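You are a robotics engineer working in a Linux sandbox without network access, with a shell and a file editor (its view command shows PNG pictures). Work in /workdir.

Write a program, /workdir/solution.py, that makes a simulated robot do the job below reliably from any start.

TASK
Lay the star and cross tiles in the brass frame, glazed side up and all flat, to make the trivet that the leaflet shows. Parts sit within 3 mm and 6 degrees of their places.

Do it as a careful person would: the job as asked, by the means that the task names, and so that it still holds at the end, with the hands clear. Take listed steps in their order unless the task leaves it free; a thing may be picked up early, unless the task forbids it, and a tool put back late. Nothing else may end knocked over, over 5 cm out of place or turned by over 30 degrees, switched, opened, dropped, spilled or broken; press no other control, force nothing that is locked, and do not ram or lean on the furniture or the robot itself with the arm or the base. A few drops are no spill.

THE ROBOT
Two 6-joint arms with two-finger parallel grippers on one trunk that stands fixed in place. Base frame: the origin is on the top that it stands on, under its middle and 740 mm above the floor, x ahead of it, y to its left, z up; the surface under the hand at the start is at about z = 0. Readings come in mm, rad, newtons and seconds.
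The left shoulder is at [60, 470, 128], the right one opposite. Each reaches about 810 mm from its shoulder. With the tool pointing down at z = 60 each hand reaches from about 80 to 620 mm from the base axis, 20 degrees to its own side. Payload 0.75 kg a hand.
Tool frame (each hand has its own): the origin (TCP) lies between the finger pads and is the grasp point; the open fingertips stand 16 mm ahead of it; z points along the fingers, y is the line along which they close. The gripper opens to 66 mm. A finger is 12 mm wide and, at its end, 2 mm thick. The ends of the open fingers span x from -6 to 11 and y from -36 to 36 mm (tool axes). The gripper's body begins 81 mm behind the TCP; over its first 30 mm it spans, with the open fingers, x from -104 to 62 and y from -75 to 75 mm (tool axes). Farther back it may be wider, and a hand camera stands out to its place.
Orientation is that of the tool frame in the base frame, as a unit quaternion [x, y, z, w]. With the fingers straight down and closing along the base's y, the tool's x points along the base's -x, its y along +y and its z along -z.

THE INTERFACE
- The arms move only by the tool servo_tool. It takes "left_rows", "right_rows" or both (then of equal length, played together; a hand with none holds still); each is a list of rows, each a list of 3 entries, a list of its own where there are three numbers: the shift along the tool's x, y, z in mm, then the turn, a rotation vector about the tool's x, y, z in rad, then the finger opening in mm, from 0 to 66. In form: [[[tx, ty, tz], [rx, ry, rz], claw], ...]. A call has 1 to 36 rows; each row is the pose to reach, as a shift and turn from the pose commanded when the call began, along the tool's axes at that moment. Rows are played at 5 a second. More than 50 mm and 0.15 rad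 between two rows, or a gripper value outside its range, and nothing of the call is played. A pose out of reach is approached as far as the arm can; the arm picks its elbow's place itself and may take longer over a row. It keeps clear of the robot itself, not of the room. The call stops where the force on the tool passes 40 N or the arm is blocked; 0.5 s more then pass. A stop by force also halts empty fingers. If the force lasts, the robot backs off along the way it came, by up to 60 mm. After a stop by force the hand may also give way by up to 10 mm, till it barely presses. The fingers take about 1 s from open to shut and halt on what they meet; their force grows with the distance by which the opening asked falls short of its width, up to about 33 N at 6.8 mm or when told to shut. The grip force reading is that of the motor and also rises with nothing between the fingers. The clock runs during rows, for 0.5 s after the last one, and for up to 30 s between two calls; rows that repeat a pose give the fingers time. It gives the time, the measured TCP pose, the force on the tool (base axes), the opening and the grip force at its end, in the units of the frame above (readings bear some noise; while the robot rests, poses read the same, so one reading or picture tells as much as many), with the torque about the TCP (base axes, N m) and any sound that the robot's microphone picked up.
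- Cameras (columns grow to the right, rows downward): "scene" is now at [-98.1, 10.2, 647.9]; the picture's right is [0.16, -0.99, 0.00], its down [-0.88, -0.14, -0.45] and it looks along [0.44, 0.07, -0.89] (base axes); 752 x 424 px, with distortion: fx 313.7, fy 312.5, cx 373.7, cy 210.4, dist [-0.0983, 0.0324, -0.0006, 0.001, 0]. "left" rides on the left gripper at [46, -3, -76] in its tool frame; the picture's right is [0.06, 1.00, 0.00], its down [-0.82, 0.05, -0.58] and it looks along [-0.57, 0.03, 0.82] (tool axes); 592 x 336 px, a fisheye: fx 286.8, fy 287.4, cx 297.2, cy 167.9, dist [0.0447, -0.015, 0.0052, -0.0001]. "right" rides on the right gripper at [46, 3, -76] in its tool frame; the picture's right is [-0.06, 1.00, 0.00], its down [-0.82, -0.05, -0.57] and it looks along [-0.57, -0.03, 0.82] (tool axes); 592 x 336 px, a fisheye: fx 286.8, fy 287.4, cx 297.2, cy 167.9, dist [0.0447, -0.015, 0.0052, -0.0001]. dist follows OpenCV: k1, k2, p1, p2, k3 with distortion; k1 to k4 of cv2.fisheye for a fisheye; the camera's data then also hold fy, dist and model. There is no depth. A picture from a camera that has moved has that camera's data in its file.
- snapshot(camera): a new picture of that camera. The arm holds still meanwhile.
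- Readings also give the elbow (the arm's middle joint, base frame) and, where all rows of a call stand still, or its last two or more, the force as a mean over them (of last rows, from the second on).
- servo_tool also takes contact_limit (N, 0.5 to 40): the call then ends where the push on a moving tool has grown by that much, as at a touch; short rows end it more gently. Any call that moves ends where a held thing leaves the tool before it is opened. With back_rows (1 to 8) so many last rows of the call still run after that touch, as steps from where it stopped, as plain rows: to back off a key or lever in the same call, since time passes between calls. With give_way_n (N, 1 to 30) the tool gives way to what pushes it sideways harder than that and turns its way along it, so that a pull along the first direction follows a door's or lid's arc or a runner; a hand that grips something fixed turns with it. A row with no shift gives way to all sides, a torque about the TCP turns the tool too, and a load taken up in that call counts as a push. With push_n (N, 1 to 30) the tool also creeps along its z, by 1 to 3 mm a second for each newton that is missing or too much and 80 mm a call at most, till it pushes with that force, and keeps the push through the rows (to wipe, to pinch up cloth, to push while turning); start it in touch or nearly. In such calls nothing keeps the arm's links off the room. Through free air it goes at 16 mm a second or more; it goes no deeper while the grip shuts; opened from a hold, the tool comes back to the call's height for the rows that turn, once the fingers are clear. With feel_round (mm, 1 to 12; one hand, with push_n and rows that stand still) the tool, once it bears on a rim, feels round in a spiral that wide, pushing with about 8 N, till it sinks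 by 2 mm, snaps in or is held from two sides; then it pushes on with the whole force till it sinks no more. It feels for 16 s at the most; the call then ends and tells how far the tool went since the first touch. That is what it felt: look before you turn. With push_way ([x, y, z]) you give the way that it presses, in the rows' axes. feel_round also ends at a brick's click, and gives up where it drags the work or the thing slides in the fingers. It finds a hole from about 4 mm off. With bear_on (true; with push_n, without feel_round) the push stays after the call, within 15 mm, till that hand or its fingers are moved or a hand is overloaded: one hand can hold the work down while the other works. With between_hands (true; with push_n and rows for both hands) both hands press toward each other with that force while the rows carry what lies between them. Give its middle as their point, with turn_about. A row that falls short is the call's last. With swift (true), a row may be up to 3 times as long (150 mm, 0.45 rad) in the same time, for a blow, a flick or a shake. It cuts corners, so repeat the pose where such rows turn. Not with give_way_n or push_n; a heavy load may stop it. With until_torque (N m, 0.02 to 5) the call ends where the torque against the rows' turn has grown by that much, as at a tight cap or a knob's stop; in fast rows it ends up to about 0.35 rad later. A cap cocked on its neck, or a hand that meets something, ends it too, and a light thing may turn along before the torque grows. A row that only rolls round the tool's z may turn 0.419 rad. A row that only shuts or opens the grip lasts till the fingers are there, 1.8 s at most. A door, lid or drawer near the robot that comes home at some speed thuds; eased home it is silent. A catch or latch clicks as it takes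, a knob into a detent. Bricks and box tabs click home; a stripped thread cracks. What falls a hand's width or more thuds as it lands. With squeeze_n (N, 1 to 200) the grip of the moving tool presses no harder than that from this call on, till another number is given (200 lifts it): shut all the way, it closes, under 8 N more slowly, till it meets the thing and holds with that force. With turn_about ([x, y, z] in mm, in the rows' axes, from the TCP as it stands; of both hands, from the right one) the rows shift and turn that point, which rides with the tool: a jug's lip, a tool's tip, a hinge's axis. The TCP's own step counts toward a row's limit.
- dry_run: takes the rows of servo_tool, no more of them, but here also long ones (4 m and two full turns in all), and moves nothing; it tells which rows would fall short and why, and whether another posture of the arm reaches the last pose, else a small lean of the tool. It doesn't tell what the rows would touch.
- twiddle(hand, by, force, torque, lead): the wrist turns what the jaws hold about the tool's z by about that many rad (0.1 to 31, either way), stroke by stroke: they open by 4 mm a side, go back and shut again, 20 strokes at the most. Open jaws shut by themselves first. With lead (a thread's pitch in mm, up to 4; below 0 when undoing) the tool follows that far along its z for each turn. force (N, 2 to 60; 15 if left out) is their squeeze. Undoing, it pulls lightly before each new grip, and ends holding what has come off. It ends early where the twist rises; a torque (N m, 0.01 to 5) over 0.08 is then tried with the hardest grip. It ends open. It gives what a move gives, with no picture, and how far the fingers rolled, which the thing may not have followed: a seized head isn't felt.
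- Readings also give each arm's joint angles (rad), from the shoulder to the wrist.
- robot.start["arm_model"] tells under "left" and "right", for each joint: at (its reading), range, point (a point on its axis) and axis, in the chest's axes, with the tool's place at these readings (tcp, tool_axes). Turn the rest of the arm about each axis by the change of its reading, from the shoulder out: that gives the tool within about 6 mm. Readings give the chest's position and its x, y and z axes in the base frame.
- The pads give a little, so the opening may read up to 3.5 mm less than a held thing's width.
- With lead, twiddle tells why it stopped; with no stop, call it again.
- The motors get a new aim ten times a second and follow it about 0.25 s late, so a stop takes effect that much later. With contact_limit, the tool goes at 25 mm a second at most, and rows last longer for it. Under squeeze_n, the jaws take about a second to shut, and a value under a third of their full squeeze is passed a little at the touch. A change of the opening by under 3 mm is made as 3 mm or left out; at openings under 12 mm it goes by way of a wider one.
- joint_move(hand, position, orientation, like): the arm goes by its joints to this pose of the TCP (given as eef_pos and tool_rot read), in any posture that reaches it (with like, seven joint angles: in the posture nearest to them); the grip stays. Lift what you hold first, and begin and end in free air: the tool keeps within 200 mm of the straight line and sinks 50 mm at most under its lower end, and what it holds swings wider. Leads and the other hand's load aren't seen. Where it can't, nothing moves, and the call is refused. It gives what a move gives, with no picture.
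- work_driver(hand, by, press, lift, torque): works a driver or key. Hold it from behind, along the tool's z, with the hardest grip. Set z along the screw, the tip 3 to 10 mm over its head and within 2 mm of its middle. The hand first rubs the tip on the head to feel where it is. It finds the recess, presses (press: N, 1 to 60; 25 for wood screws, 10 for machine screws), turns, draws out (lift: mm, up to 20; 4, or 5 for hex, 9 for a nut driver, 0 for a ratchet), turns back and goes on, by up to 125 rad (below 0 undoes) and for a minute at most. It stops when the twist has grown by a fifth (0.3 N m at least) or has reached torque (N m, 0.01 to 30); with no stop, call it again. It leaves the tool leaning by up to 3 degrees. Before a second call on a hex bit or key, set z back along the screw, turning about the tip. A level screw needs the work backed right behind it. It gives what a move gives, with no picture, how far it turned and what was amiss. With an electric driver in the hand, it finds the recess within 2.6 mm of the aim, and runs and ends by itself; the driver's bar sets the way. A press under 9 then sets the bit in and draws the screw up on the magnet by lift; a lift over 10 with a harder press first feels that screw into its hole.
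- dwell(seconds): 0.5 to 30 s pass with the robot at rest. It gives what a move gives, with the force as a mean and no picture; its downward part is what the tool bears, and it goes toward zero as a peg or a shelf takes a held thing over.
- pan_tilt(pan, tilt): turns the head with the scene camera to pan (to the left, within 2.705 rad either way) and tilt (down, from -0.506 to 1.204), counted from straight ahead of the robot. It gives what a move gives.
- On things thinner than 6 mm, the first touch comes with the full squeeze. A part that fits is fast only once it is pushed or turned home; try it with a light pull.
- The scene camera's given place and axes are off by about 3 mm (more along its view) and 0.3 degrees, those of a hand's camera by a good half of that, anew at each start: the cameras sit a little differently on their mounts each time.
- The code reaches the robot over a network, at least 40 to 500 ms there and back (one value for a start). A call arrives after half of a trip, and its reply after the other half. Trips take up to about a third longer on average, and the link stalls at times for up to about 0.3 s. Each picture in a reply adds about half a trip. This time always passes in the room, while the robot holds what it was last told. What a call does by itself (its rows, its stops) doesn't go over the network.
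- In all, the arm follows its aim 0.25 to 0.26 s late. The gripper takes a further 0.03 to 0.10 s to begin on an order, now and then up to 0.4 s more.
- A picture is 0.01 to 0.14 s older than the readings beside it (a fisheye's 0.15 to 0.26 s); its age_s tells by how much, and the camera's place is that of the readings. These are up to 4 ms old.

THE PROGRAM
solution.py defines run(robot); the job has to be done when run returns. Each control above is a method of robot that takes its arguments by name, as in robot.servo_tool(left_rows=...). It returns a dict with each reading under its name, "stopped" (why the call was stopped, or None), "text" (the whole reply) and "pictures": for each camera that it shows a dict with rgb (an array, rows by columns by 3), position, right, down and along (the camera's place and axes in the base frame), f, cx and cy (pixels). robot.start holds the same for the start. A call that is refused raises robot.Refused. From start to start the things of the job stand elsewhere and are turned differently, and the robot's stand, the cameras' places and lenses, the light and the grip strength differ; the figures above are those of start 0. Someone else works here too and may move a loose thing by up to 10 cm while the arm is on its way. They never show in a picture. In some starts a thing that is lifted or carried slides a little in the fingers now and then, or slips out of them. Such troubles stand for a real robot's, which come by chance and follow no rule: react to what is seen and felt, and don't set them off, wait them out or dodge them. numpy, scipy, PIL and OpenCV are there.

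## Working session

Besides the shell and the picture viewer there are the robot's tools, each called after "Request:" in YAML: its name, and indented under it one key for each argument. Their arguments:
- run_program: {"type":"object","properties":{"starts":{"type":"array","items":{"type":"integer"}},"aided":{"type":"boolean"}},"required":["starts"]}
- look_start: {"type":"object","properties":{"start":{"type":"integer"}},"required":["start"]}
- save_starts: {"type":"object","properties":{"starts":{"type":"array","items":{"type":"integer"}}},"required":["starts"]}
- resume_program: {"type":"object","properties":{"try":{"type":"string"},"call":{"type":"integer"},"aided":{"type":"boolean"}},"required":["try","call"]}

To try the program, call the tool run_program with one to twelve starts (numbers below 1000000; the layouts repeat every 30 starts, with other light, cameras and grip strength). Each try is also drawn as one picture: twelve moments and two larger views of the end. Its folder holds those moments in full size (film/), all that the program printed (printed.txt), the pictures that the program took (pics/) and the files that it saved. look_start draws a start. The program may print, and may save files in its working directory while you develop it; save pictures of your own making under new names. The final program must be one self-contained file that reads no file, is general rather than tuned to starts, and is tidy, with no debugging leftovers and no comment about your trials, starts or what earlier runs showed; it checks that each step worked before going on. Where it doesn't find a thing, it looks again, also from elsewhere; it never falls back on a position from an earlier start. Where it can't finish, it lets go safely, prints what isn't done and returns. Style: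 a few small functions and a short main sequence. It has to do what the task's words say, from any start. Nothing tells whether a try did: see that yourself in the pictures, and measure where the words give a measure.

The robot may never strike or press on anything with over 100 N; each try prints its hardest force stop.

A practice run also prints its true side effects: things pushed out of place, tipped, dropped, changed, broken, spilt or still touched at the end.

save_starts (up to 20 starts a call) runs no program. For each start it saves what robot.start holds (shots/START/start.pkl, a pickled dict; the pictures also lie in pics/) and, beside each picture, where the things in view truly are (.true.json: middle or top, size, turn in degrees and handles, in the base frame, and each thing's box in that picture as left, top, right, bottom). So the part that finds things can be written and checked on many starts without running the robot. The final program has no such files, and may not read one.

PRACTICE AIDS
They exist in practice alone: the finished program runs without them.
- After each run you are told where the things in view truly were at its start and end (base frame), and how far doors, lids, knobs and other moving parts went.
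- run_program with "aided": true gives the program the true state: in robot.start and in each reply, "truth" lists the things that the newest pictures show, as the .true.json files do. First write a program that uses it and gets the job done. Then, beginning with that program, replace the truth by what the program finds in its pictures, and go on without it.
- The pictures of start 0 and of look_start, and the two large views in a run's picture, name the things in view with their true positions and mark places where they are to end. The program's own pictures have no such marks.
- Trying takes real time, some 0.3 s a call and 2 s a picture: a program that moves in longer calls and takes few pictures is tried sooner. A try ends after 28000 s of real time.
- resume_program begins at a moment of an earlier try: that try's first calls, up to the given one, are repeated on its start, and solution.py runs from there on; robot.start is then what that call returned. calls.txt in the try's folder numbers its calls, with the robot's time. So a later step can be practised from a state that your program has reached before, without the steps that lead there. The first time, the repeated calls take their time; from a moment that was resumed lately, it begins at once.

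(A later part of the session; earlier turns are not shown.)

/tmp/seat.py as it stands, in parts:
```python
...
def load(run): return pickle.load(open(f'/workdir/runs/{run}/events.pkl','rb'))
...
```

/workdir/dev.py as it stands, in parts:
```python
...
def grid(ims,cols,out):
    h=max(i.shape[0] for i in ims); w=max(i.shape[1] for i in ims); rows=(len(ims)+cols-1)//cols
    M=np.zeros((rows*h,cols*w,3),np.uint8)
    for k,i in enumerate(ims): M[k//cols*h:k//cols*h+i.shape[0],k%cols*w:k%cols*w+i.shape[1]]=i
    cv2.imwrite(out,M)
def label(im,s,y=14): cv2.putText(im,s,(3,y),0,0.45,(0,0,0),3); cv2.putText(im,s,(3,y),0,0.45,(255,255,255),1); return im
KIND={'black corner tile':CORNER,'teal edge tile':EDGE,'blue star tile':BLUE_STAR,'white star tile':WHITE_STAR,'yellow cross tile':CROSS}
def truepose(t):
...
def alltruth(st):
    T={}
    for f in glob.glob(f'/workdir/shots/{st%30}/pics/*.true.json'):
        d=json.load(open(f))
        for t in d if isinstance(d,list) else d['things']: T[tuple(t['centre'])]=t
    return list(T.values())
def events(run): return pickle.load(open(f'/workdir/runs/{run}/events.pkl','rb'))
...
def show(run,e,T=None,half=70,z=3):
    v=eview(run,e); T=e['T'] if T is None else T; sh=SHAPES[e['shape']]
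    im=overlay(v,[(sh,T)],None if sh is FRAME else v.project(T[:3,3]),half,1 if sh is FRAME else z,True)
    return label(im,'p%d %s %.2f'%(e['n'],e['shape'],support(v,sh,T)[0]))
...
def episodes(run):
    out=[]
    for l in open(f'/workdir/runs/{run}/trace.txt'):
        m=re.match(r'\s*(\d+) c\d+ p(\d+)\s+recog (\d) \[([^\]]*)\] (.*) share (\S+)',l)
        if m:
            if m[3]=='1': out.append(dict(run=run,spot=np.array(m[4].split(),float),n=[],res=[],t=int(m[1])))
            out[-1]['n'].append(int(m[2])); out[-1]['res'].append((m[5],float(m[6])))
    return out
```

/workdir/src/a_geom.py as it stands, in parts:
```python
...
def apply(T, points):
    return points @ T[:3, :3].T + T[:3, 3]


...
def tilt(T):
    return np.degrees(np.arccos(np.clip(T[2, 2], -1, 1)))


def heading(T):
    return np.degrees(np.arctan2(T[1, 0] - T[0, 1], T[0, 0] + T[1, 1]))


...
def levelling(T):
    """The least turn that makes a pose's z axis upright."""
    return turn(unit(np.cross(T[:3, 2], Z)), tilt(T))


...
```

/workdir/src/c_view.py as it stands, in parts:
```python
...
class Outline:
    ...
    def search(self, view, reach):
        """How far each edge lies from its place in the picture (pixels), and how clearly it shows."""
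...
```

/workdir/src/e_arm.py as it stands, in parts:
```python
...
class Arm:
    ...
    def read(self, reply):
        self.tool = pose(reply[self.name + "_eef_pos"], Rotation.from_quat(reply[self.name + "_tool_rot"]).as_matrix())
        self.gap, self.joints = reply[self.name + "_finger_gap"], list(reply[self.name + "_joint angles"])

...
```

View /workdir/v/a.png

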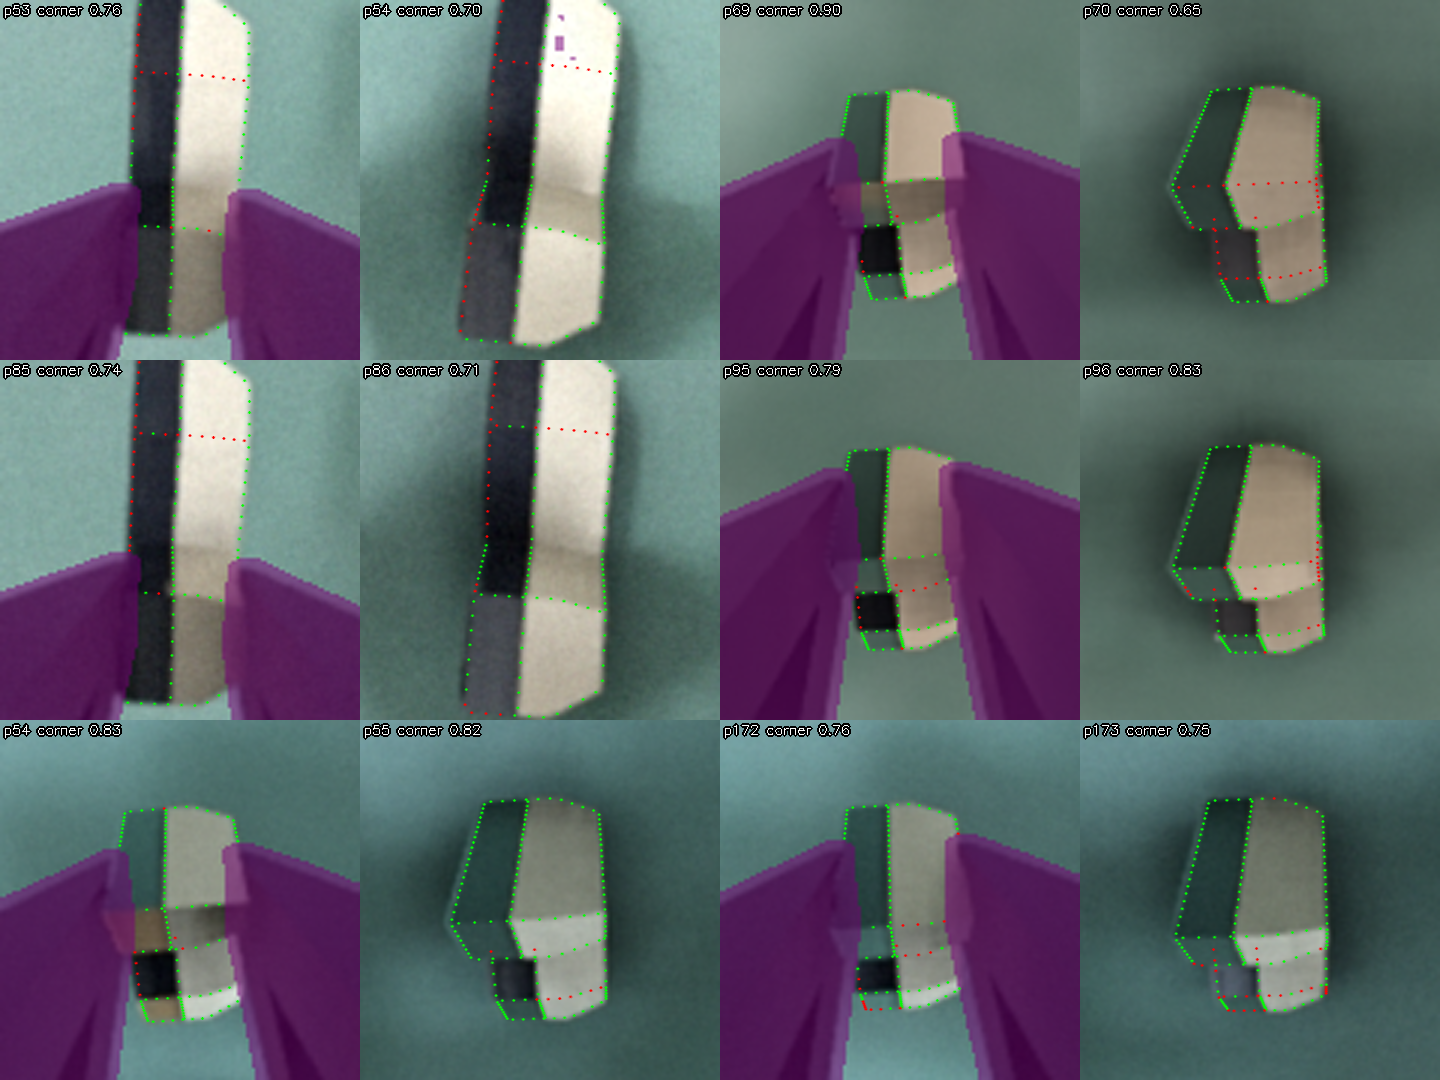

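```bash
cd /workdir && cat > /tmp/drift.py <<'E'
exec(open('dev.py').read())
rows=[]
for st in (2,4,6,7,8,11,13,15,19,22,26,29):
    run=f'014_start{st}';E=events(run)
    R={e['n']:e for e in E if e['kind']=='reloc' and e['shape'] in ('corner','edge','blue star','white star','cross')}
    L=open(f'runs/{run}/trace.txt').read().split('\n')
    G=[e for e in E if e['kind']=='glide']
    seq=None;gi=-1
    for l in L:
        if ' glide ' in l: gi+=1
        if ' TAKE ' in l: seq=[];name=l[l.index('TAKE'):][:70]
        elif seq is not None and ' reloc ' in l:
            n=int(re.search(r' p(\d+)',l)[1]); seq.append((R[n]['T'],G[gi]['tool'],G[gi]['T']))
        elif seq is not None and ('grip 0' in l or 'SETBACK' in l):
            # find first final descent
            for k in range(3,len(seq)):
                if tip(seq[k][1])[2]<tip(seq[k-1][1])[2]-5 and tip(seq[k-1][1])[2]<tip(seq[k-2][1])[2]-5 and (tip(seq[k-2][1])[2]<tip(seq[k-3][1])[2]-5 and k==3):
                    p=apply(inv(seq[k][0]),tip(seq[k][1]))
                    g=[apply(s[0],p) for s in seq[:4]];h=[tip(s[1]) for s in seq[:4]]
                    T=seq[2][0]; way=h[3]-h[2]
                    lev=apply(levelling(T),way)-way
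                    rows.append(dict(run=run,name=name,tilt=tilt(T),act=g[3]-g[2],lev=lev,b=(g[2]-g[1])*way[2]/(h[2]-h[1])[2],c=(g[2]-g[0])*way[2]/(h[2]-h[0])[2],way=way,
                       err=[tip(s[1])-tip(s[2]) for s in seq[:4]],g=g,h=h))
            seq=None
pickle.dump(rows,open('/tmp/drift.pkl','wb'))
rms=lambda a:np.sqrt((np.array(a)**2).mean(0))
for lo,hi in ((0,8),(8,50),(50,180)):
    S=[r for r in rows if lo<=r['tilt']<hi]
    print('tilt',lo,hi,len(S),'way',np.mean([r['way'][2] for r in S]).round(1),'mean act',np.mean([r['act'] for r in S],0))
    for k in ('lev','b','c'): print('  ',k,rms([r['act']-r[k] for r in S]),end='')
    print('  none',rms([r['act'] for r in S]),' half c',rms([r['act']-.6*r['c'] for r in S]))
    print('   ctrl err',[rms([r['err'][i] for r in S]) for i in (1,2,3)],'mean',[np.mean([r['err'][i] for r in S],0) for i in (1,2,3)])
for r in rows:
    if r['tilt']>8: print(r['run'][9:],r['name'][5:22],'%3.0f'%r['tilt'],'act',r['act'],'b',r['b'],'c',r['c'],'err',r['err'][3])
E
python3 /tmp/drift.py | cut -c1-220
```

```text
tilt 0 8 107 way -12.1 mean act [ 0.02 -0.16  0.13]
   lev [0.32 0.38 0.51]   b [0.47 0.43 0.71]   c [0.27 0.24 0.53]  none [0.57 0.52 0.52]  half c [0.32 0.29 0.51]
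   ctrl err [array([1.27, 1.45, 1.6 ]), array([0.66, 0.63, 0.85]), array([0.73, 0.6 , 0.76])] mean [array([ 0.64, -0.12,  0.89]), array([ 0.05, -0.02,  0.15]), array([ 0.21, -0.05, -0.04])]
tilt 8 50 32 way -18.1 mean act [ 0.07 -0.35 -0.1 ]
   lev [4.61 3.24 0.7 ]   b [0.38 0.4  0.36]   c [0.31 0.35 0.31]  none [0.71 0.9  0.38]  half c [0.39 0.45 0.32]
   ctrl err [array([1.02, 1.26, 1.19]), array([0.66, 0.79, 1.01]), array([0.69, 0.54, 0.93])] mean [array([0.31, 0.18, 0.48]), array([ 0.02,  0.06, -0.22]), array([0.19, 0.19, 0.38])]
tilt 50 180 36 way -22.8 mean act [ 0.15 -0.78 -0.54]
   lev [12.71 17.9  24.12]   b [0.45 0.47 0.96]   c [0.38 0.43 0.99]  none [0.94 1.04 0.95]  half c [0.52 0.44 0.89]
   ctrl err [array([1.78, 1.68, 2.33]), array([0.69, 0.61, 1.03]), array([0.66, 0.55, 0.96])] mean [array([0.91, 0.36, 1.75]), array([0.27, 0.11, 0.11]), array([-0.02, -0.05,  0.27])]
2 left edge [413.7   30 act [ 0.01  0.95 -0.63] b [ 0.8   0.33 -0.33] c [ 0.59  0.41 -0.11] err [-0.13  0.64 -0.57]
2 right blue star [  11 act [0.69 0.32 0.22] b [ 0.23 -0.04  0.22] c [ 0.42 -0.01  0.07] err [-0.1   0.91  0.86]
2 left blue star [2  13 act [ 0.35  0.9  -0.26] b [ 0.2   1.11 -0.35] c [ 0.32  0.71 -0.12] err [0.32 0.18 0.49]
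2 right white star   16 act [ 0.06 -0.67 -0.06] b [ 0.06 -0.66 -0.1 ] c [ 0.01 -0.75  0.  ] err [ 0.14 -0.56 -0.15]
4 right edge [ 272.  15 act [ 0.5  -0.38 -0.07] b [ 1.07 -0.26  0.12] c [ 0.83 -0.04 -0.1 ] err [ 0.49  0.05 -0.02]
4 right blue star [  15 act [ 0.81 -0.28 -0.31] b [ 0.78 -0.33  0.08] c [ 0.77 -0.08 -0.09] err [0.14 0.59 0.29]
6 left edge [416.8   21 act [-1.75 -0.59  0.45] b [-2.13 -0.34  0.4 ] c [-1.42 -0.29  0.15] err [ 0.27 -0.28 -0.43]
6 left edge [408.1   23 act [-0.8  -0.24  0.23] b [-1.13 -0.9   0.01] c [-1.   -0.05 -0.15] err [0.96 0.65 2.12]
6 left blue star [1  15 act [-1.54 -0.28 -0.46] b [-1.56 -0.68 -0.52] c [-1.   -0.99 -0.4 ] err [-0.39 -0.2   0.13]
6 left white star [  14 act [-0.35 -1.66  0.38] b [ 0.02 -1.69  0.07] c [-0.83 -1.54 -0.08] err [-1.09  0.03 -0.2 ]
7 right corner [ 26  75 act [-1.9  -0.49  0.03] b [-1.48  0.38 -2.12] c [-1.34 -0.32 -1.27] err [-0.05 -0.25  0.67]
7 right corner [ 26  75 act [-1.27  0.54 -1.73] b [-1.99 -0.83  0.45] c [-1.8  -1.3   0.99] err [ 0.31 -0.52 -0.05]
7 left corner [431.  88 act [-0.08 -1.14 -0.46] b [ 0.38 -0.36  0.97] c [-0.1  -0.58 -0.93] err [ 0.6  -0.7  -0.31]
7 left corner [426.  90 act [-0.08 -0.88  0.19] b [-0.17 -1.41 -1.6 ] c [-0.08 -1.26 -1.32] err [ 0.   -0.1  -1.14]
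7 left edge [422.    20 act [ 0.02 -0.8   0.19] b [ 0.29 -0.64 -0.13] c [ 0.32 -0.55  0.11] err [0.43 0.46 0.81]
7 right edge [ 411.  10 act [-1.18  0.11  0.22] b [-0.74  0.08  0.65] c [-0.78  0.13  0.15] err [-0.13 -0.49  0.81]
7 right edge [ 406.   9 act [-1.18 -0.06 -0.42] b [-0.72 -0.16  0.56] c [-0.82 -0.15  0.21] err [0.6  0.4  0.37]
8 left blue star [1  13 act [ 0.32 -0.16 -0.08] b [ 0.44 -0.39 -0.09] c [ 0.6  -0.09 -0.19] err [ 0.37 -0.27  0.11]
8 left white star [  18 act [ 0.24 -0.4   0.03] b [-0.56 -1.05 -0.05] c [ 0.21  0.12 -0.18] err [-0.38 -0.17 -0.63]
11 left edge [403.6   90 act [ 0.07 -0.18  0.09] b [ 0.37 -0.62 -0.8 ] c [-0.25 -0.09 -0.26] err [ 0.3  -0.5  -0.97]
11 right corner [ 18  88 act [ 1.72 -0.97  0.21] b [ 1.31 -0.77 -2.06] c [ 0.97 -0.62 -2.89] err [0.17 0.46 1.66]
11 right corner [  9  94 act [ 2.33 -0.61 -0.61] b [ 2.62 -0.36 -0.46] c [ 2.11 -0.23  0.03] err [0.14 0.19 0.06]
11 right corner [ 10  94 act [ 2.15  0.03 -0.2 ] b [ 2.81 -0.59 -0.27] c [ 2.25 -0.4  -0.42] err [-0.23  0.09 -0.26]
11 right corner [  2  93 act [2.05 0.18 0.45] b [2.7  0.36 0.38] c [2.05 0.25 0.04] err [-0.17 -0.12 -0.21]
11 right edge [ 407.  27 act [ 0.48 -0.73 -0.02] b [ 0.85 -0.68  0.05] c [ 0.76 -0.9  -0.01] err [1.26 0.87 2.6 ]
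13 right corner [ 40  90 act [ 0.15  0.23 -1.18] b [ 0.25  0.38 -2.24] c [ 0.35 -0.07 -0.71] err [-0.9  -0.3   0.44]
13 left corner [401.  91 act [ 0.77 -0.25 -1.94] b [ 0.47  0.78 -0.91] c [0.2  0.42 0.08] err [-0.54  0.48 -0.56]
13 left corner [399.  90 act [ 1.34  0.38 -2.63] b [ 0.69  0.9  -2.79] c [ 0.51  0.46 -1.15] err [1.13 0.2  0.34]
13 left edge [414.3   25 act [0.38 0.06 0.37] b [ 0.1  -0.41 -0.23] c [ 0.23 -0.02 -0.12] err [-0.43  0.26 -0.62]
13 right edge [ 406.  20 act [0.02 0.01 0.07] b [ 0.43 -0.76  0.13] c [ 0.2  -0.26  0.05] err [-0.57 -0.3   0.99]
13 left blue star [2  17 act [ 0.57  0.02 -0.42] b [ 0.53 -1.01  0.28] c [ 0.29 -0.33  0.11] err [ 0.9   0.48 -1.37]
13 left blue star [2  17 act [ 0.37 -0.02  0.21] b [ 0.73  0.06 -0.2 ] c [ 0.38 -0.16 -0.05] err [-0.69 -0.41  1.18]
13 right white star   13 act [ 0.32 -0.2  -0.09] b [-0.27 -0.17 -0.11] c [ 0.06 -0.24 -0.13] err [-0.14 -0.4   2.06]
15 right corner [ 36  88 act [-0.1   0.68 -0.6 ] b [-0.54  1.08 -0.45] c [-0.29  0.85 -0.46] err [-0.07  0.8  -0.08]
15 left corner [159.  90 act [ 0.03 -0.66 -0.1 ] b [-0.27 -0.81 -2.04] c [-0.19 -0.78 -0.67] err [ 0.51 -0.82  0.42]
15 right corner [ 34  91 act [-0.81  0.35  0.23] b [-1.38  0.28 -0.32] c [-1.01  0.06  0.11] err [0.12 0.54 0.98]
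15 right edge [ 424.  18 act [-0.8   0.54  0.29] b [-0.49  0.58 -0.04] c [-0.76  0.4  -0.14] err [-0.09  0.53  0.23]
15 left cross [183.   15 act [ 0.01 -0.05 -0.  ] b [-0.3  -0.44  0.16] c [-0.21 -0.24  0.08] err [-1.26 -0.01 -0.41]
19 right corner [ 41  90 act [-0.06 -0.45 -0.15] b [-0.2   0.04 -0.37] c [-0.07 -0.39 -0.36] err [-0.25  0.   -1.24]
19 left blue star [2  11 act [ 0.57 -0.48  0.58] b [ 0.44 -0.87  0.09] c [ 0.35 -1.07  0.02] err [ 0.66 -0.11  1.03]
22 right corner [ 41  87 act [-0.02 -1.83  0.18] b [-0.16 -2.12  0.4 ] c [ 0.18 -2.1  -0.07] err [ 0.23 -0.21  0.01]
22 left edge [401.9   17 act [-0.16  1.56 -0.41] b [ 0.15  1.04 -0.05] c [ 0.54  1.41 -0.1 ] err [-0.04  0.18 -0.46]
22 right white star   13 act [1.27 0.11 0.03] b [1.29 0.21 0.03] c [ 1.35 -0.09  0.25] err [0.57 0.71 0.3 ]
26 right corner [399  75 act [ 1.1  -0.66 -0.36] b [ 1.38 -0.46 -0.43] c [ 1.57 -0.82 -0.29] err [0.78 0.81 2.2 ]
26 right corner [409  75 act [ 1.07 -0.49 -0.24] b [ 1.11 -0.22 -0.92] c [ 1.16 -0.76 -0.36] err [1.16 0.59 2.59]
26 left corner [426.  19 act [ 0.33 -0.59 -0.41] b [ 0.31 -0.64 -0.03] c [ 0.32 -0.78 -0.09] err [1.83 1.55 1.15]
26 left blue star [2  15 act [ 0.87 -0.39 -0.09] b [ 0.66 -0.3   0.44] c [ 0.53 -0.77  0.02] err [ 0.34 -0.05  0.53]
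26 right white star   18 act [ 0.17 -2.26 -0.74] b [ 0.59 -1.54 -0.6 ] c [ 0.79 -1.64 -0.34] err [-0.08  0.01  0.11]
26 right white star   18 act [ 0.54 -1.61 -0.72] b [ 1.12 -2.01 -0.2 ] c [ 0.48 -2.46 -0.76] err [0.32 1.09 0.11]
26 right white star   19 act [ 0.58 -2.02 -0.59] b [ 0.74 -1.59 -0.61] c [ 0.64 -1.52 -0.36] err [ 1.06 -0.5   0.9 ]
26 right white star   19 act [ 0.58 -1.86 -0.76] b [ 1.02 -1.92 -0.23] c [ 0.8  -1.9  -0.24] err [ 1.02  0.18 -0.1 ]
29 left corner [332.  89 act [-0.09 -1.02 -1.16] b [-0.01 -0.96 -2.31] c [ 0.39 -0.79 -1.25] err [ 0.5  -0.1   0.31]
29 right corner [ 42  89 act [-0.36 -1.62 -0.48] b [ 0.   -1.67 -0.25] c [-0.39 -1.56 -0.22] err [-0.88 -0.18  0.21]
29 left corner [377.  91 act [ 0.69 -0.55 -1.84] b [ 0.4  -1.01 -1.44] c [ 0.29 -0.83 -1.45] err [-0.3   0.21  0.14]
29 right corner [ 49  93 act [-0.27 -1.55 -0.35] b [ 0.22 -1.43 -0.3 ] c [ 0.16 -1.76 -0.37] err [-0.2  -1.32  0.23]
29 left corner [472.  92 act [ 1.11 -0.62 -2.98] b [ 0.4  -0.81 -1.8 ] c [ 0.22 -0.96 -0.73] err [0.16 0.77 0.81]
29 right corner [ 47  93 act [-0.29 -1.1  -0.5 ] b [-0.47 -1.49  0.63] c [-0.28 -1.56 -0.2 ] err [ 0.86 -0.81  0.57]
29 right corner [ 54  93 act [-0.43 -1.23 -0.28] b [ 0.2  -1.61 -0.24] c [ 0.12 -1.63 -0.58] err [-0.03 -0.13  0.41]
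29 right corner [ 52  93 act [-0.61 -1.44 -0.09] b [-0.23 -1.69 -0.66] c [-0.45 -1.55 -0.34] err [-0.8  -0.13 -0.48]
29 right corner [ 52  93 act [-0.51 -1.38 -0.48] b [ 0.42 -1.54 -0.35] c [-0.12 -1.45 -0.15] err [-1.13 -0.44  1.33]
29 right corner [ 52  93 act [-0.29 -1.35 -0.49] b [-0.07 -1.71 -0.16] c [-0.06 -1.8  -0.23] err [-0.76 -0.03 -1.  ]
29 right corner [ 50  93 act [-0.09 -1.56 -0.45] b [ 0.53 -2.26 -0.32] c [-0.31 -2.05 -0.05] err [-0.33 -0.33 -0.6 ]
29 right corner [ 54  93 act [-0.03 -1.1  -0.35] b [ 0.13 -1.18 -0.66] c [-0.13 -1.5  -0.29] err [ 1.2  -0.    1.78]
29 right corner [ 52  93 act [-0.6  -1.31  0.03] b [-0.3  -1.14 -0.55] c [-0.27 -1.47 -0.29] err [-0.03 -0.19  1.  ]
29 right corner [ 54  93 act [-0.31 -1.43 -0.56] b [ 0.34 -1.42  0.3 ] c [-0.07 -1.73 -0.37] err [ 0.27 -0.13 -0.15]
29 right corner [ 51  93 act [-0.84 -1.13 -0.14] b [-0.36 -1.63 -0.49] c [-0.4  -1.35 -0.11] err [-1.37  1.49  1.76]
29 right corner [ 52  93 act [-0.39 -1.7  -0.14] b [-0.16 -1.17 -0.15] c [-0.12 -1.68 -0.52] err [-1.43 -0.63 -0.31]
29 right corner [ 52  93 act [ 0.08 -1.64 -0.37] b [ 0.59 -1.36 -0.45] c [ 0.21 -1.84 -0.66] err [ 0.23 -0.53 -0.67]
```

```bash
cd /workdir && cat > /tmp/a.py <<'E'
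exec(open('dev.py').read())
ims=[]
for run,ns in (('014_start6',(119,120,121,125)),('014_start13',(162,163,164,165,244))):
  E=events(run)
  for n in ns:
    for e in E:
      if e['kind']=='reloc' and e['n']==n and e['shape']=='frame':
        ims.append(show(run,e))
        print(run,n,'%.2f'%e['share'],e['T'][:3,3],'%.1f %.1f'%(heading(e['T']),tilt(e['T'])),'cam',e['place'][:3,3])
grid(ims,3,'v/a.png')
E
python3 /tmp/a.py
```

```text
014_start6 119 0.87 [265.73 -48.85   9.82] 0.8 2.8 cam [275.22 -40.97 167.77]
014_start6 120 0.54 [260.36 -48.5   10.57] 0.4 2.5 cam [276.98 -39.92 142.94]
014_start6 121 0.72 [259.24 -47.83  10.21] 0.9 2.9 cam [272.66 -41.78 127.12]
014_start6 125 0.69 [247.76 -48.15  10.47] 0.9 2.8 cam [261.56 -38.58 126.47]
014_start13 162 0.53 [266.28 -26.05  10.48] -4.7 1.2 cam [275.1   76.45 134.46]
014_start13 163 0.46 [266.94 -23.91  11.22] -4.7 1.5 cam [274.5   77.65 119.42]
014_start13 164 0.53 [266.15 -25.97  10.45] -4.7 1.3 cam [275.3   77.05 133.42]
014_start13 165 0.51 [267.06 -23.96  11.21] -4.7 1.4 cam [275.49  75.75 118.02]
014_start13 244 0.66 [266.59 -22.86  10.16] -4.8 2.4 cam [194.47  86.08 173.54]
```

View /workdir/v/a.png

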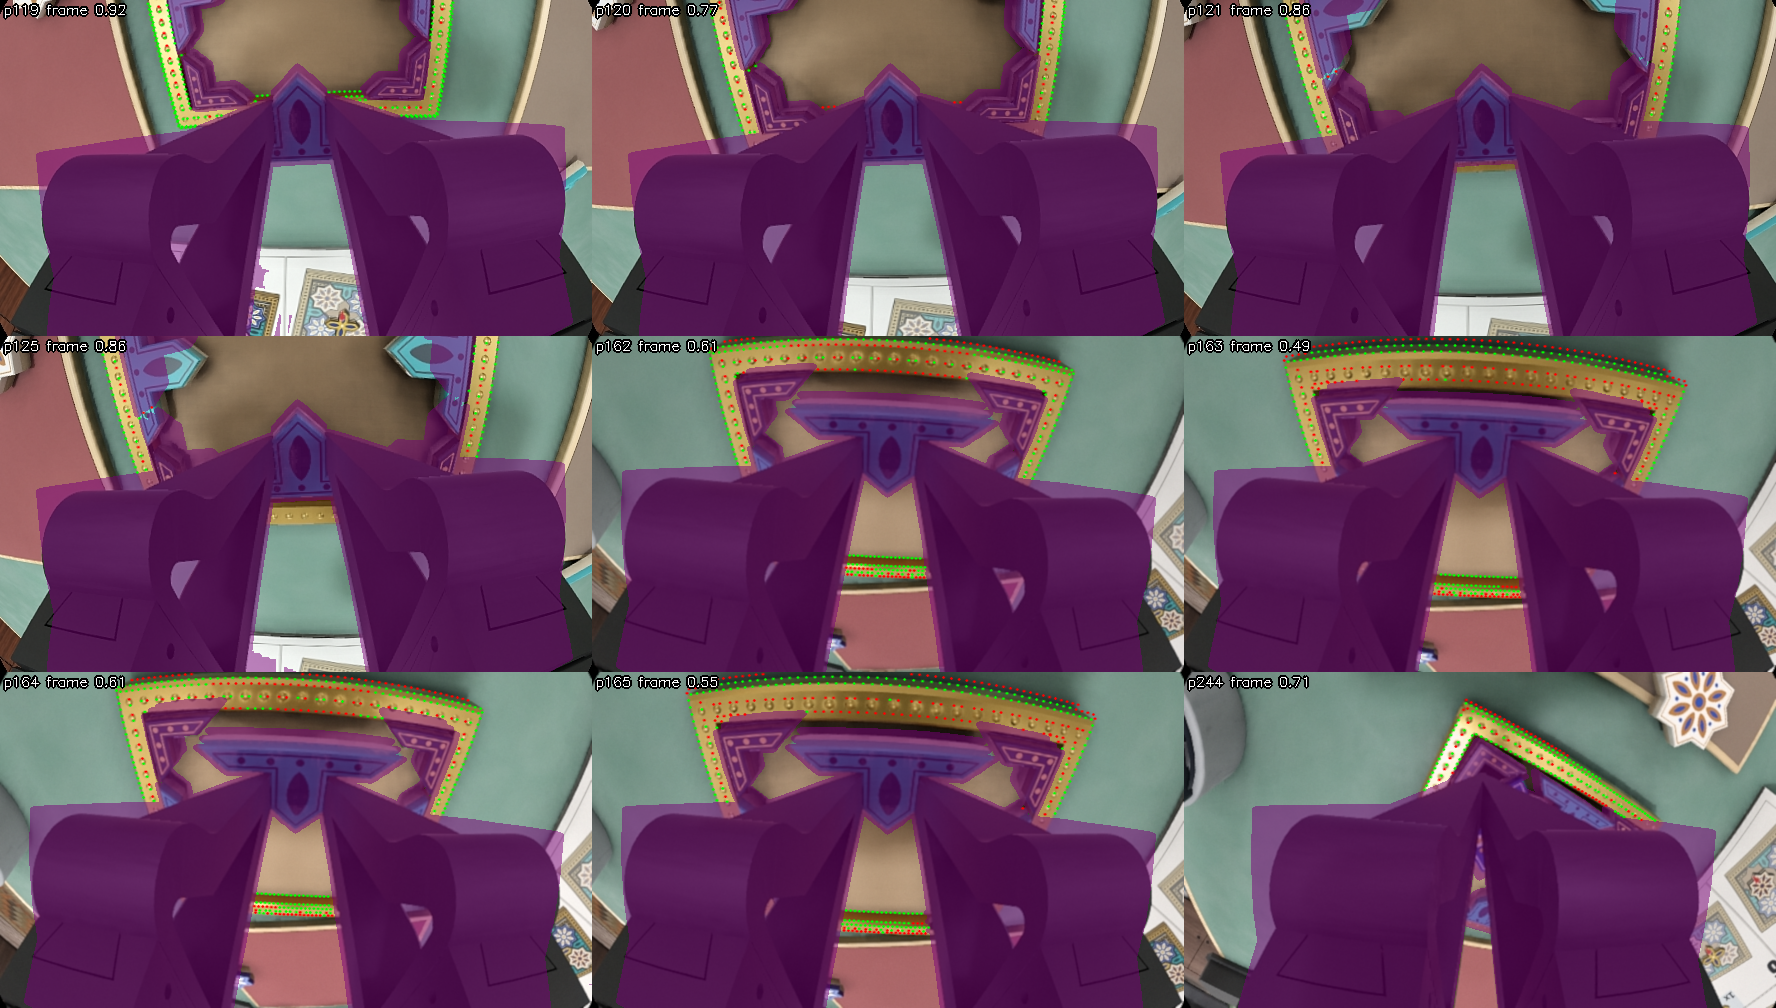

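```bash
cd /workdir && awk '$1>=195 && $1<=275' runs/014_start22/trace.txt | cut -c1-170 | head -40; echo; grep -n -B14 -A8 -m1 "SETBACK" runs/014_start19/trace.txt | cut -c1-200; grep SETBACK runs/014_start19/trace.txt | cut -c1-120 | head -8; grep "reloc frame" runs/014_start2/trace.txt | awk '{print $NF}' | sort | uniq -c
```

```text
 207 c58 p20   glide r 543 to [335.1  46.2  75. ] err [2.2 0.8 1.3] [ 0.1 -0.1 -0.2] F [-2.7 -4.3 -0.7]
 209 c59 p20   grip 16.7 gap 16.5 force 0.1
 209 c60 p21   reloc corner share 0.66 len 197 moved [14.1  3.2  2.7] [ 6.4 -1.1 -3.8] 0.4s
 213 c61 p21   glide r 45 to [349.   62.6  36.8] err [ 1.7 -1.1 -1.5] [-0.1 -0.1 -0.1] F [ 0.5 -0.1  0.9]
 213 c62 p22   reloc corner share 0.68 len 202 moved [ 4.6 -2.2  1.6] [0.6 0.8 0.1] 0.1s
 215 c63 p22   glide r 12 to [353.5  60.4  24.4] err [-1.1  0.7  0.4] [-0.   0.1  0. ] F [ 0.6 -0.5  1.9]
 215 c64 p23   reloc corner share 0.84 len 250 moved [0.8 0.1 0.1] [-0.3  0.9  0.2] 0.1s
 215 c64 p23   miss [ 2.  15.4] release None
 218 c65 p23   glide r 14 to [354.3  60.5  38.7] err [-0.7  0.9 -1.2] [-0.1 -0.1  0.3] F [ 0.1  0.7 -2.1]
 218 c66 p24   reloc corner share 0.77 len 219 moved [-1.   0.6  1.2] [1.8 0.  0.1] 0.1s
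 220 c67 p24   glide r 12 to [353.3  61.1  25.7] err [-0.  -0.3 -1.8] [-0.3 -0.2  0. ] F [0.4 0.3 1.4]
 220 c68 p25   reloc corner share 0.79 len 261 moved [ 1.3 -0.7 -1. ] [-0.9 -0.1 -0.3] 0.1s
 220 c68 p25   miss [ 1.3 14.4] release None
 223 c69 p25   glide r 14 to [353.3  60.8   9.5] err [ 0.6 -0.1  0.5] [-0.  -0.2 -0.1] F [0.8 0.4 1. ]
 223 c70 p26   reloc corner share 0.78 len 356 moved [ 1.  -0.5 -0.1] [-1.1 -0.3 -0.1] 0.1s
 223 c70 p26   miss [1.8 0.5] release None
 224 c71 p26   grip 0 gap 7.5 force 33.1
 228 c72 p26   glide r 65 to [353.9  60.7  75. ] err [ 0.3 -0.2 -2.2] [-0.   0.2  0.3] F [ 0.9  0.7 -2.9]
 228 c73 p27   reloc corner share 0.64 len 326 moved [-2.6 -0.5  2.4] [-0.1 -0.5  0.6] 0.1s
 228 c73 p27 SET DOWN [   4.  -188.    15.7] lean 48 tile tilt 97
 241 c75 p27   glide r 414 to [   4. -188.   75.] err [ 0.6 -0.3  0.1] [ 0.  -0.2  0.1] F [ 1.3  3.7 -1.4]
 241 c76 p28   reloc corner share 0.59 len 322 moved [-0.5 -0.1 -0.1] [-0.7  0.4  0.4] 0.1s
 244 c77 p28   glide r 47 to [   4.  -188.    28.2] err [1.6 0.7 0.1] [ 0.2 -0.4  0.2] F [0.2 1.4 1.6]
 247 c78 p28 STOPPED stopped in row 10 (right hand): the force on the tool passed its limit at 40 N (the readings are from after the stop); the commanded pose is now the 
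 247 c78 p28 SETBACK the right arm didn't get there: stopped in row 10 (right hand): the force on the tool passed its limit at 40 N (the readings are from after the stop)
 248 c79 p28   glide l 0 to [296.7 468.9 274.5] err [-0.6  0.8  4. ] [-0.  -0.7  0.1] F [-0.5  0.6  0.3]
 249 c80 p28   grip 66.0 gap 66.0 force 0.1
 250 c81 p28   grip 0 gap 7.5 force 32.8
 254 c82 p28   glide r 56 to [  16.5 -187.1   75. ] err [1.1 2.4 3.2] [ 1.  -0.6  0.2] F [-0.5  0.  -1.8]
 256 c84 p28   glide r 13 to [   5.1 -186.8   75. ] err [ 1.6 -0.1 -2.1] [-0.  -0.4 -0. ] F [1.4 0.  0.9]
 258 c86 p29   free spot 48.7 0.5s
 258 c86 p29 SET DOWN [ 436.  -500.    14.2] lean 48 tile tilt 97
 267 c87 p29   glide r 524 to [ 436. -500.   75.] err [ 0.8 -1.2  0.3] [-0.7 -0.2  0.1] F [-2.9  1.2 -0.5]
 267 c88 p30   reloc corner share 0.65 len 303 moved [0.4 2.  0.7] [ 1.5 -0.4  0.3] 0.1s
 270 c89 p30   glide r 48 to [ 436.  -500.    27.4] err [ 0.  -0.4  0.2] [-0.2 -0.1  0.1] F [ 1.2 -0.4  1.5]
 273 c90 p30   glide r 22 to [ 436.  -500.     5.4] err [ 2.4 -1.6 15.8] [ 0.8 -1.5 -0.6] F [-14.   -1.3  31.4]

345- 582 c254 p95   reloc edge share 0.88 len 1173 moved [ 0.4 -0.7 -0.3] [ 0.5 -0.4  0.2] 0.2s
346- 582 c254 p95 SET DOWN [124. 196.   9.] lean 0 tile tilt 1
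347- 589 c255 p95   glide l 189 to [124. 196.  75.] err [ 0.8 -1.6  0.3] [-0.2  0.1  0. ] F [-0.9  3.4 -1.3]
348- 589 c256 p96   reloc edge share 0.81 len 1171 moved [ 0.  -0.1 -0.1] [ 0.1 -0.1  0. ] 0.1s
349- 592 c257 p96   glide l 52 to [124.  196.   22.9] err [1.  0.1 0.6] [-0.1 -0.2  0.2] F [ 0.2 -1.2  1.4]
350- 594 c258 p96   glide l 23 to [124.  196.    0.9] err [ 0.5 -1.   4.1] [-0.5  0.   0.2] F [ 0.1  3.6 19.6]
351- 597 c260 p96   grip 33.1 gap 33.2 force 0.1
352- 600 c261 p96   glide l 25 to [124.2 195.7  26.7] err [-0.5 -0.8  0.9] [-0.3 -0.2  0.1] F [ 0.1  0.8 -2.6]
353- 602 c262 p96   grip 66.0 gap 66.1 force 0.0
354- 605 c263 p96   glide l 46 to [124.  194.5  75. ] err [-1.1 -0.8  0.5] [-0.4 -0.1 -0. ] F [ 0.9 -0.4 -2.6]
355- 607 c264 p96   glide l 8 to [123.2 200.3  80. ] err [ 0.2 -1.   1.8] [-0.3  0.2  0. ] F [ 0.1 -0.6 -1.1]
356- 607 c265 p97   recog 1 [124.6 194.5  10. ] ('edge', array([128.4, 197.9,   1.1]), 3) share 0.69 0.1s
357- 613 c266 p97   glide l 378 to [296.6 470.  274. ] err [-2.6  0.   3.8] [ 0.  -0.8 -0.2] F [-2.9 -0.5 -3.6]
358- 614 c268 p98 SURVEY frame [322.  20.   9.] h-13.0 t0.0 leaflet [494.9  68.3   0. ] h2.2 t0.0 loose 10 2.3s
359: 614 c268 p98 SETBACK there is no way to take the corner tile
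360- 618 c269 p98   glide l 0 to [294.  470.  277.8] err [0.3 0.2 0.8] [-0.  -0.1  0. ] F [-1.3 -1.  -2.2]
361- 619 c270 p98   grip 66.0 gap 66.1 force 0.1
362- 621 c271 p98   glide r 0 to [ 293.4 -469.8  271.5] err [-0.7 -0.8  4.2] [-0.  -0.7 -0.1] F [-0.1 -0.2  0. ]
363- 622 c272 p98   grip 66.0 gap 66.1 force 0.1
364- 623 c274 p99 SURVEY frame [322.  20.   9.] h-13.0 t0.0 leaflet [494.7  68.3   0. ] h2.2 t0.0 loose 9 2.0s
365- 630 c275 p99   glide l 235 to [186.3 429.2  74. ] err [ 1.  -0.4  1. ] [-0.1 -0.5  0.1] F [ 1.8 -0.4  1.6]
366- 630 c276 p100   recog 1 [192.  427.4   4. ] ('corner', array([190. , 425.8,   2.2]), 31) share 0.57 0.1s
367- 634 c277 p100 SETBACK the left arm didn't get there: left hand out of reach, approached as far as the arm can
 614 c268 p98 SETBACK there is no way to take the corner tile
 634 c277 p100 SETBACK the left arm didn't get there: left hand out of reach, approached as far as the arm can
 660 c290 p103 SETBACK there is no way to take the corner tile
 680 c299 p105 SETBACK the left arm didn't get there: left hand out of reach, approached as far as the arm can
 705 c311 p108 SETBACK there is no way to take the corner tile
 743 c325 p112 SETBACK there is no way to take the corner tile
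 765 c336 p115 SETBACK there is no way to take the corner tile
 796 c349 p118 SETBACK there is no way to take the corner tile
     24 0.1s
     64 0.2s
     47 0.3s
      3 0.4s
      2 0.5s
      4 0.6s
      8 0.7s
      8 0.8s
      5 0.9s
      1 2.3s
      1 2.4s
```

```bash
cd /workdir && sed -n '365,400p' runs/014_start19/trace.txt | cut -c1-170; sort runs/014_start19/printed.txt | uniq -c | cut -c1-250; cat exp/dry*.py | head -60; ls exp
```

```text
 630 c275 p99   glide l 235 to [186.3 429.2  74. ] err [ 1.  -0.4  1. ] [-0.1 -0.5  0.1] F [ 1.8 -0.4  1.6]
 630 c276 p100   recog 1 [192.  427.4   4. ] ('corner', array([190. , 425.8,   2.2]), 31) share 0.57 0.1s
 634 c277 p100 SETBACK the left arm didn't get there: left hand out of reach, approached as far as the arm can
 637 c279 p100   glide l 1 to [193.1 421.7  75. ] err [ 0.1 -0.1 -0.5] [0. 0. 0.] F [ 2.2 -1.9  4.4]
 638 c280 p100   grip 66.0 gap 65.8 force 0.1
 639 c281 p100   glide r 0 to [ 292.7 -470.5  275.7] err [0. 0. 0.] [0. 0. 0.] F [ 0.7  1.2 -0.5]
 640 c282 p100   grip 66.0 gap 66.1 force 0.1
 645 c283 p100   glide l 230 to [296.6 470.  274. ] err [0.1 0.  0.4] [ 0.1  0.1 -0.1] F [-2.5 -0.5 -2.6]
 646 c285 p101 SURVEY frame [322.  20.   9.] h-13.0 t0.0 leaflet [494.5  68.    0. ] h2.3 t0.0 loose 9 2.5s
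 654 c286 p101   glide l 227 to [188.5 414.4  83. ] err [ 0.2 -0.9  1.4] [-0.1  0.  -0.1] F [ 2.1 -0.6  1.4]
 654 c287 p102   recog 1 [194. 412.  13.] ('corner', array([191.8, 427.3,   4.2]), 31) share 0.67 0.1s
 659 c288 p102   glide l 226 to [296.6 470.  274. ] err [-0.3  0.8  0.2] [ 0.1  0.  -0.2] F [-2.1 -0.1 -2.5]
 660 c290 p103 SURVEY frame [322.  20.   9.] h-13.0 t0.0 leaflet [494.8  68.4   0. ] h2.2 t0.0 loose 10 2.7s
 660 c290 p103 SETBACK there is no way to take the corner tile
 664 c291 p103   glide l 0 to [296.3 470.8 274.2] err [0.3 0.3 0.7] [-0.  -0.2 -0.1] F [ 0.  -0.4 -1.3]
 665 c292 p103   grip 66.0 gap 66.1 force 0.0
 667 c293 p103   glide r 0 to [ 292.7 -470.5  275.7] err [0. 0. 0.] [0. 0. 0.] F [ 0.2 -0.8  0.5]
 668 c294 p103   grip 66.0 gap 66.1 force 0.1
 669 c296 p104 SURVEY frame [322.  20.   9.] h-13.0 t0.0 leaflet [494.8  68.3   0. ] h2.2 t0.0 loose 9 2.0s
 676 c297 p104   glide l 233 to [186.1 429.2  74.2] err [ 0.3 -0.9  1. ] [-0.2 -0.3  0.3] F [2.  0.1 1.2]
 676 c298 p105   recog 1 [191.8 427.3   4.2] ('corner', array([190.1, 425.9,   2.1]), 32) share 0.55 0.1s
 680 c299 p105 SETBACK the left arm didn't get there: left hand out of reach, approached as far as the arm can
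 682 c300 p105   glide l 1 to [195.5 431.6  75. ] err [-0.1 -0.1  0.1] [ 0.1  0.2 -0.1] F [-0.6  0.4 -1.7]
 683 c301 p105   grip 66.0 gap 66.1 force 0.0
 685 c302 p105   glide r 0 to [ 292.7 -470.5  275.7] err [0.  0.  0.1] [0. 0. 0.] F [0.1 0.4 0. ]
 686 c303 p105   grip 66.0 gap 66.1 force 0.1
 691 c304 p105   glide l 227 to [296.6 470.  274. ] err [ 3.  -1.3  5.7] [-0.5 -0.9 -0.8] F [-2.2 -0.6 -2.5]
 692 c306 p106 SURVEY frame [322.  20.   9.] h-13.0 t0.0 leaflet [494.8  68.4   0. ] h2.2 t0.0 loose 9 2.2s
 699 c307 p106   glide l 232 to [192.4 415.8  83. ] err [ 4.4 -0.6  5.6] [-0.3 -0.8 -0.5] F [ 2.2 -0.5  2.2]
 699 c308 p107   recog 1 [194. 410.  13.] ('corner', array([192.5, 428.5,   3.2]), 34) share 0.74 0.1s
 704 c309 p107   glide l 220 to [296.6 470.  274. ] err [ 2.  -0.7  5.4] [-0.1 -0.6 -0.9] F [-1.4 -0.5 -3.4]
 705 c311 p108 SURVEY frame [322.  20.   9.] h-13.0 t0.0 leaflet [494.7  68.2   0. ] h2.2 t0.0 loose 10 2.5s
 705 c311 p108 SETBACK there is no way to take the corner tile
 709 c312 p108   glide l 0 to [298.6 469.3 279.4] err [ 0.3 -0.1  1. ] [-0.  -0.1  0. ] F [-1.4 -0.3 -1.6]
 710 c313 p108   grip 66.0 gap 66.1 force 0.1
 712 c314 p108   glide r 0 to [ 292.7 -470.5  275.8] err [0. 0. 0.] [0. 0. 0.] F [ 0.2 -0.2 -0.4]
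      1 Not done: one corner tile isn't laid; one edge tile isn't laid; one edge tile isn't laid; one edge tile isn't laid; one edge tile isn't laid; one blue star tile isn't laid; one blue star tile isn't laid; one white star tile isn't laid; one wh
      1 Taking a new look: it found no way there; nothing moved
      2 Taking a new look: the left arm didn't get there: left hand out of reach, approached as far as the arm can
     37 Taking a new look: there is no way to take the corner tile
ep.pkl
first.py
motion.py
multi.pkl
multi_res.pkl
runup.py
selfclear.py
stairs.py
stroke.py
sub.py
trace.pycat: 'exp/dry*.py': No such file or directory
```

```bash
cd /workdir && cat exp/selfclear.py; python3 - <<'E'
import pickle
D=pickle.load(open('/workdir/runs/013_start26/dry.pkl','rb'))
print(type(D),len(D))
for d in (D[:3] if isinstance(D,list) else list(D.items())[:3]): print(str(d)[:900]); print()
E
python3 - <<'E'
exec(open('/workdir/dev.py').read())
for t in alltruth(19):
    if 'tile' in t['name']: print(t['name'],t['centre'],t.get('yaw'),t.get('size'), round(np.hypot(t['centre'][0]-60,abs(t['centre'][1])-470)))
E
```

```text
import pickle
def run(robot):
    arms=[Arm(robot,"left"),Arm(robot,"right")]
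    for a in arms:
        a.regain_aim(); a.glide(a.home)
    out=[]
    rng=np.random.default_rng(int(robot.start["left_eef_pos"][0]*10))
    for a in arms:
        s=1 if a.name=="left" else -1
        for k in range(420):
            if k<330:
                r=rng.uniform(90,230); az=np.radians(rng.uniform(-110,30))*s
                p=a.shoulder[:2]+r*np.array([np.cos(az),np.sin(az)])
            else:
                p=np.array([rng.uniform(30,200),rng.uniform(-100,200)*s]); az=np.arctan2(*(p-a.shoulder[:2])[::-1])
            T=hand_at((*p,rng.choice([12,80])),np.degrees(az)+rng.uniform(-150,150),rng.choice([0,0,0,-20,20,-40]))
            if not a.reaches(T): continue
            mid=pose(np.r_[a.shoulder[:2]+300*np.array([np.cos(az),np.sin(az)]),120],T[:3,:3])
            poses=a.line(a.aim,mid,4)[1:]+a.line(mid,T,4)[1:]
            rows=[[untwist(inv(a.aim)@P)[:3].tolist(),untwist(inv(a.aim)@P)[3:].tolist(),66.0] for P in poses]
            try: rep=robot.dry_run(**{a.name+"_rows":rows}); txt=rep["text"]
            except robot.Refused as e: txt="REFUSED "+str(e)
            out.append((a.name,T,txt))
    pickle.dump(out,open("dry.pkl","wb"))
    # what a reply looks like when rows fall short
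    a=arms[0]
    a.glide(hand_at((200,330,120),-60))
    goal=hand_at((29,345,80),-200)
    aims=a.line(a.tool,goal,25)
    steps=[untwist(inv(a.aim)@x) for x in evened([a.aim]+aims)][:36]
    rep=robot.servo_tool(left_rows=[[s[:3].tolist(),s[3:].tolist(),66.0] for s in steps])
    print(list(rep)); print(rep["text"])
<class 'list'> 821
('left', array([[ 5.01508024e-02, -9.98741657e-01,  0.00000000e+00,
         1.48120645e+02],
       [-9.98741657e-01, -5.01508024e-02,  0.00000000e+00,
         4.99835504e+02],
       [ 0.00000000e+00,  0.00000000e+00, -1.00000000e+00,
         2.80000000e+01],
       [ 0.00000000e+00,  0.00000000e+00,  0.00000000e+00,
         1.00000000e+00]]), "left hand would fall short: row 7, 8 (row 7: the arm would meet the robot's body; short by 51.0 mm and 0.0 rad; no clear posture reaches the last pose from here)")

('left', array([[-6.63383442e-01,  5.00068970e-01,  5.56644801e-01,
         2.01172049e+02],
       [ 3.83075056e-01,  8.65985580e-01, -3.21438138e-01,
         5.39576047e+02],
       [-6.42787610e-01,  0.00000000e+00, -7.66044443e-01,
         9.44421890e+01],
       [ 0.00000000e+00,  0.00000000e+00,  0.00000000e+00,
         1.00000000e+00]]), 'every row is in reach')

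('left', array([[-8.91261698e-01, -3.16894214e-01, -3.24392729e-01,
         1.12597645e+02],
       [-2.97783154e-01,  9.48460889e-01, -1.08384204e-01,
         2.83778863e+02],
       [ 3.42020143e-01,  0.00000000e+00, -9.39692621e-01,
         2.58722134e+01],
       [ 0.00000000e+00,  0.00000000e+00,  0.00000000e+00,
         1.00000000e+00]]), 'every row is in reach')

black corner tile [190.0, 416.0, 5.0] 129.0 [31.0, 31.0, 14.0] 141
teal edge tile [381.0, 359.0, 16.0] -8.0 [64.0, 32.0, 14.0] 340
blue star tile [294.0, 441.0, 14.0] -145.0 [65.0, 65.0, 14.0] 236
black corner tile [410.0, -389.0, 0.0] -94.0 [31.0, 31.0, 14.0] 359
teal edge tile [402.0, -237.0, 16.0] -57.0 [64.0, 32.0, 14.0] 414
white star tile [411.0, 440.0, 14.0] -45.0 [65.0, 65.0, 14.0] 352
black corner tile [352.0, 271.0, 16.0] -109.0 [31.0, 31.0, 14.0] 353
teal edge tile [243.0, 334.0, 16.0] 103.0 [64.0, 32.0, 14.0] 228
blue star tile [180.0, -147.0, 16.0] -98.0 [65.0, 65.0, 14.0] 345
black corner tile [398.0, -141.0, 16.0] -118.0 [31.0, 31.0, 14.0] 472
teal edge tile [258.0, -186.0, 16.0] 105.0 [64.0, 32.0, 14.0] 346
white star tile [279.0, -382.0, 16.0] 68.0 [65.0, 65.0, 14.0] 236
yellow cross tile [220.0, 195.0, 16.0] -25.0 [65.0, 65.0, 14.0] 318
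```

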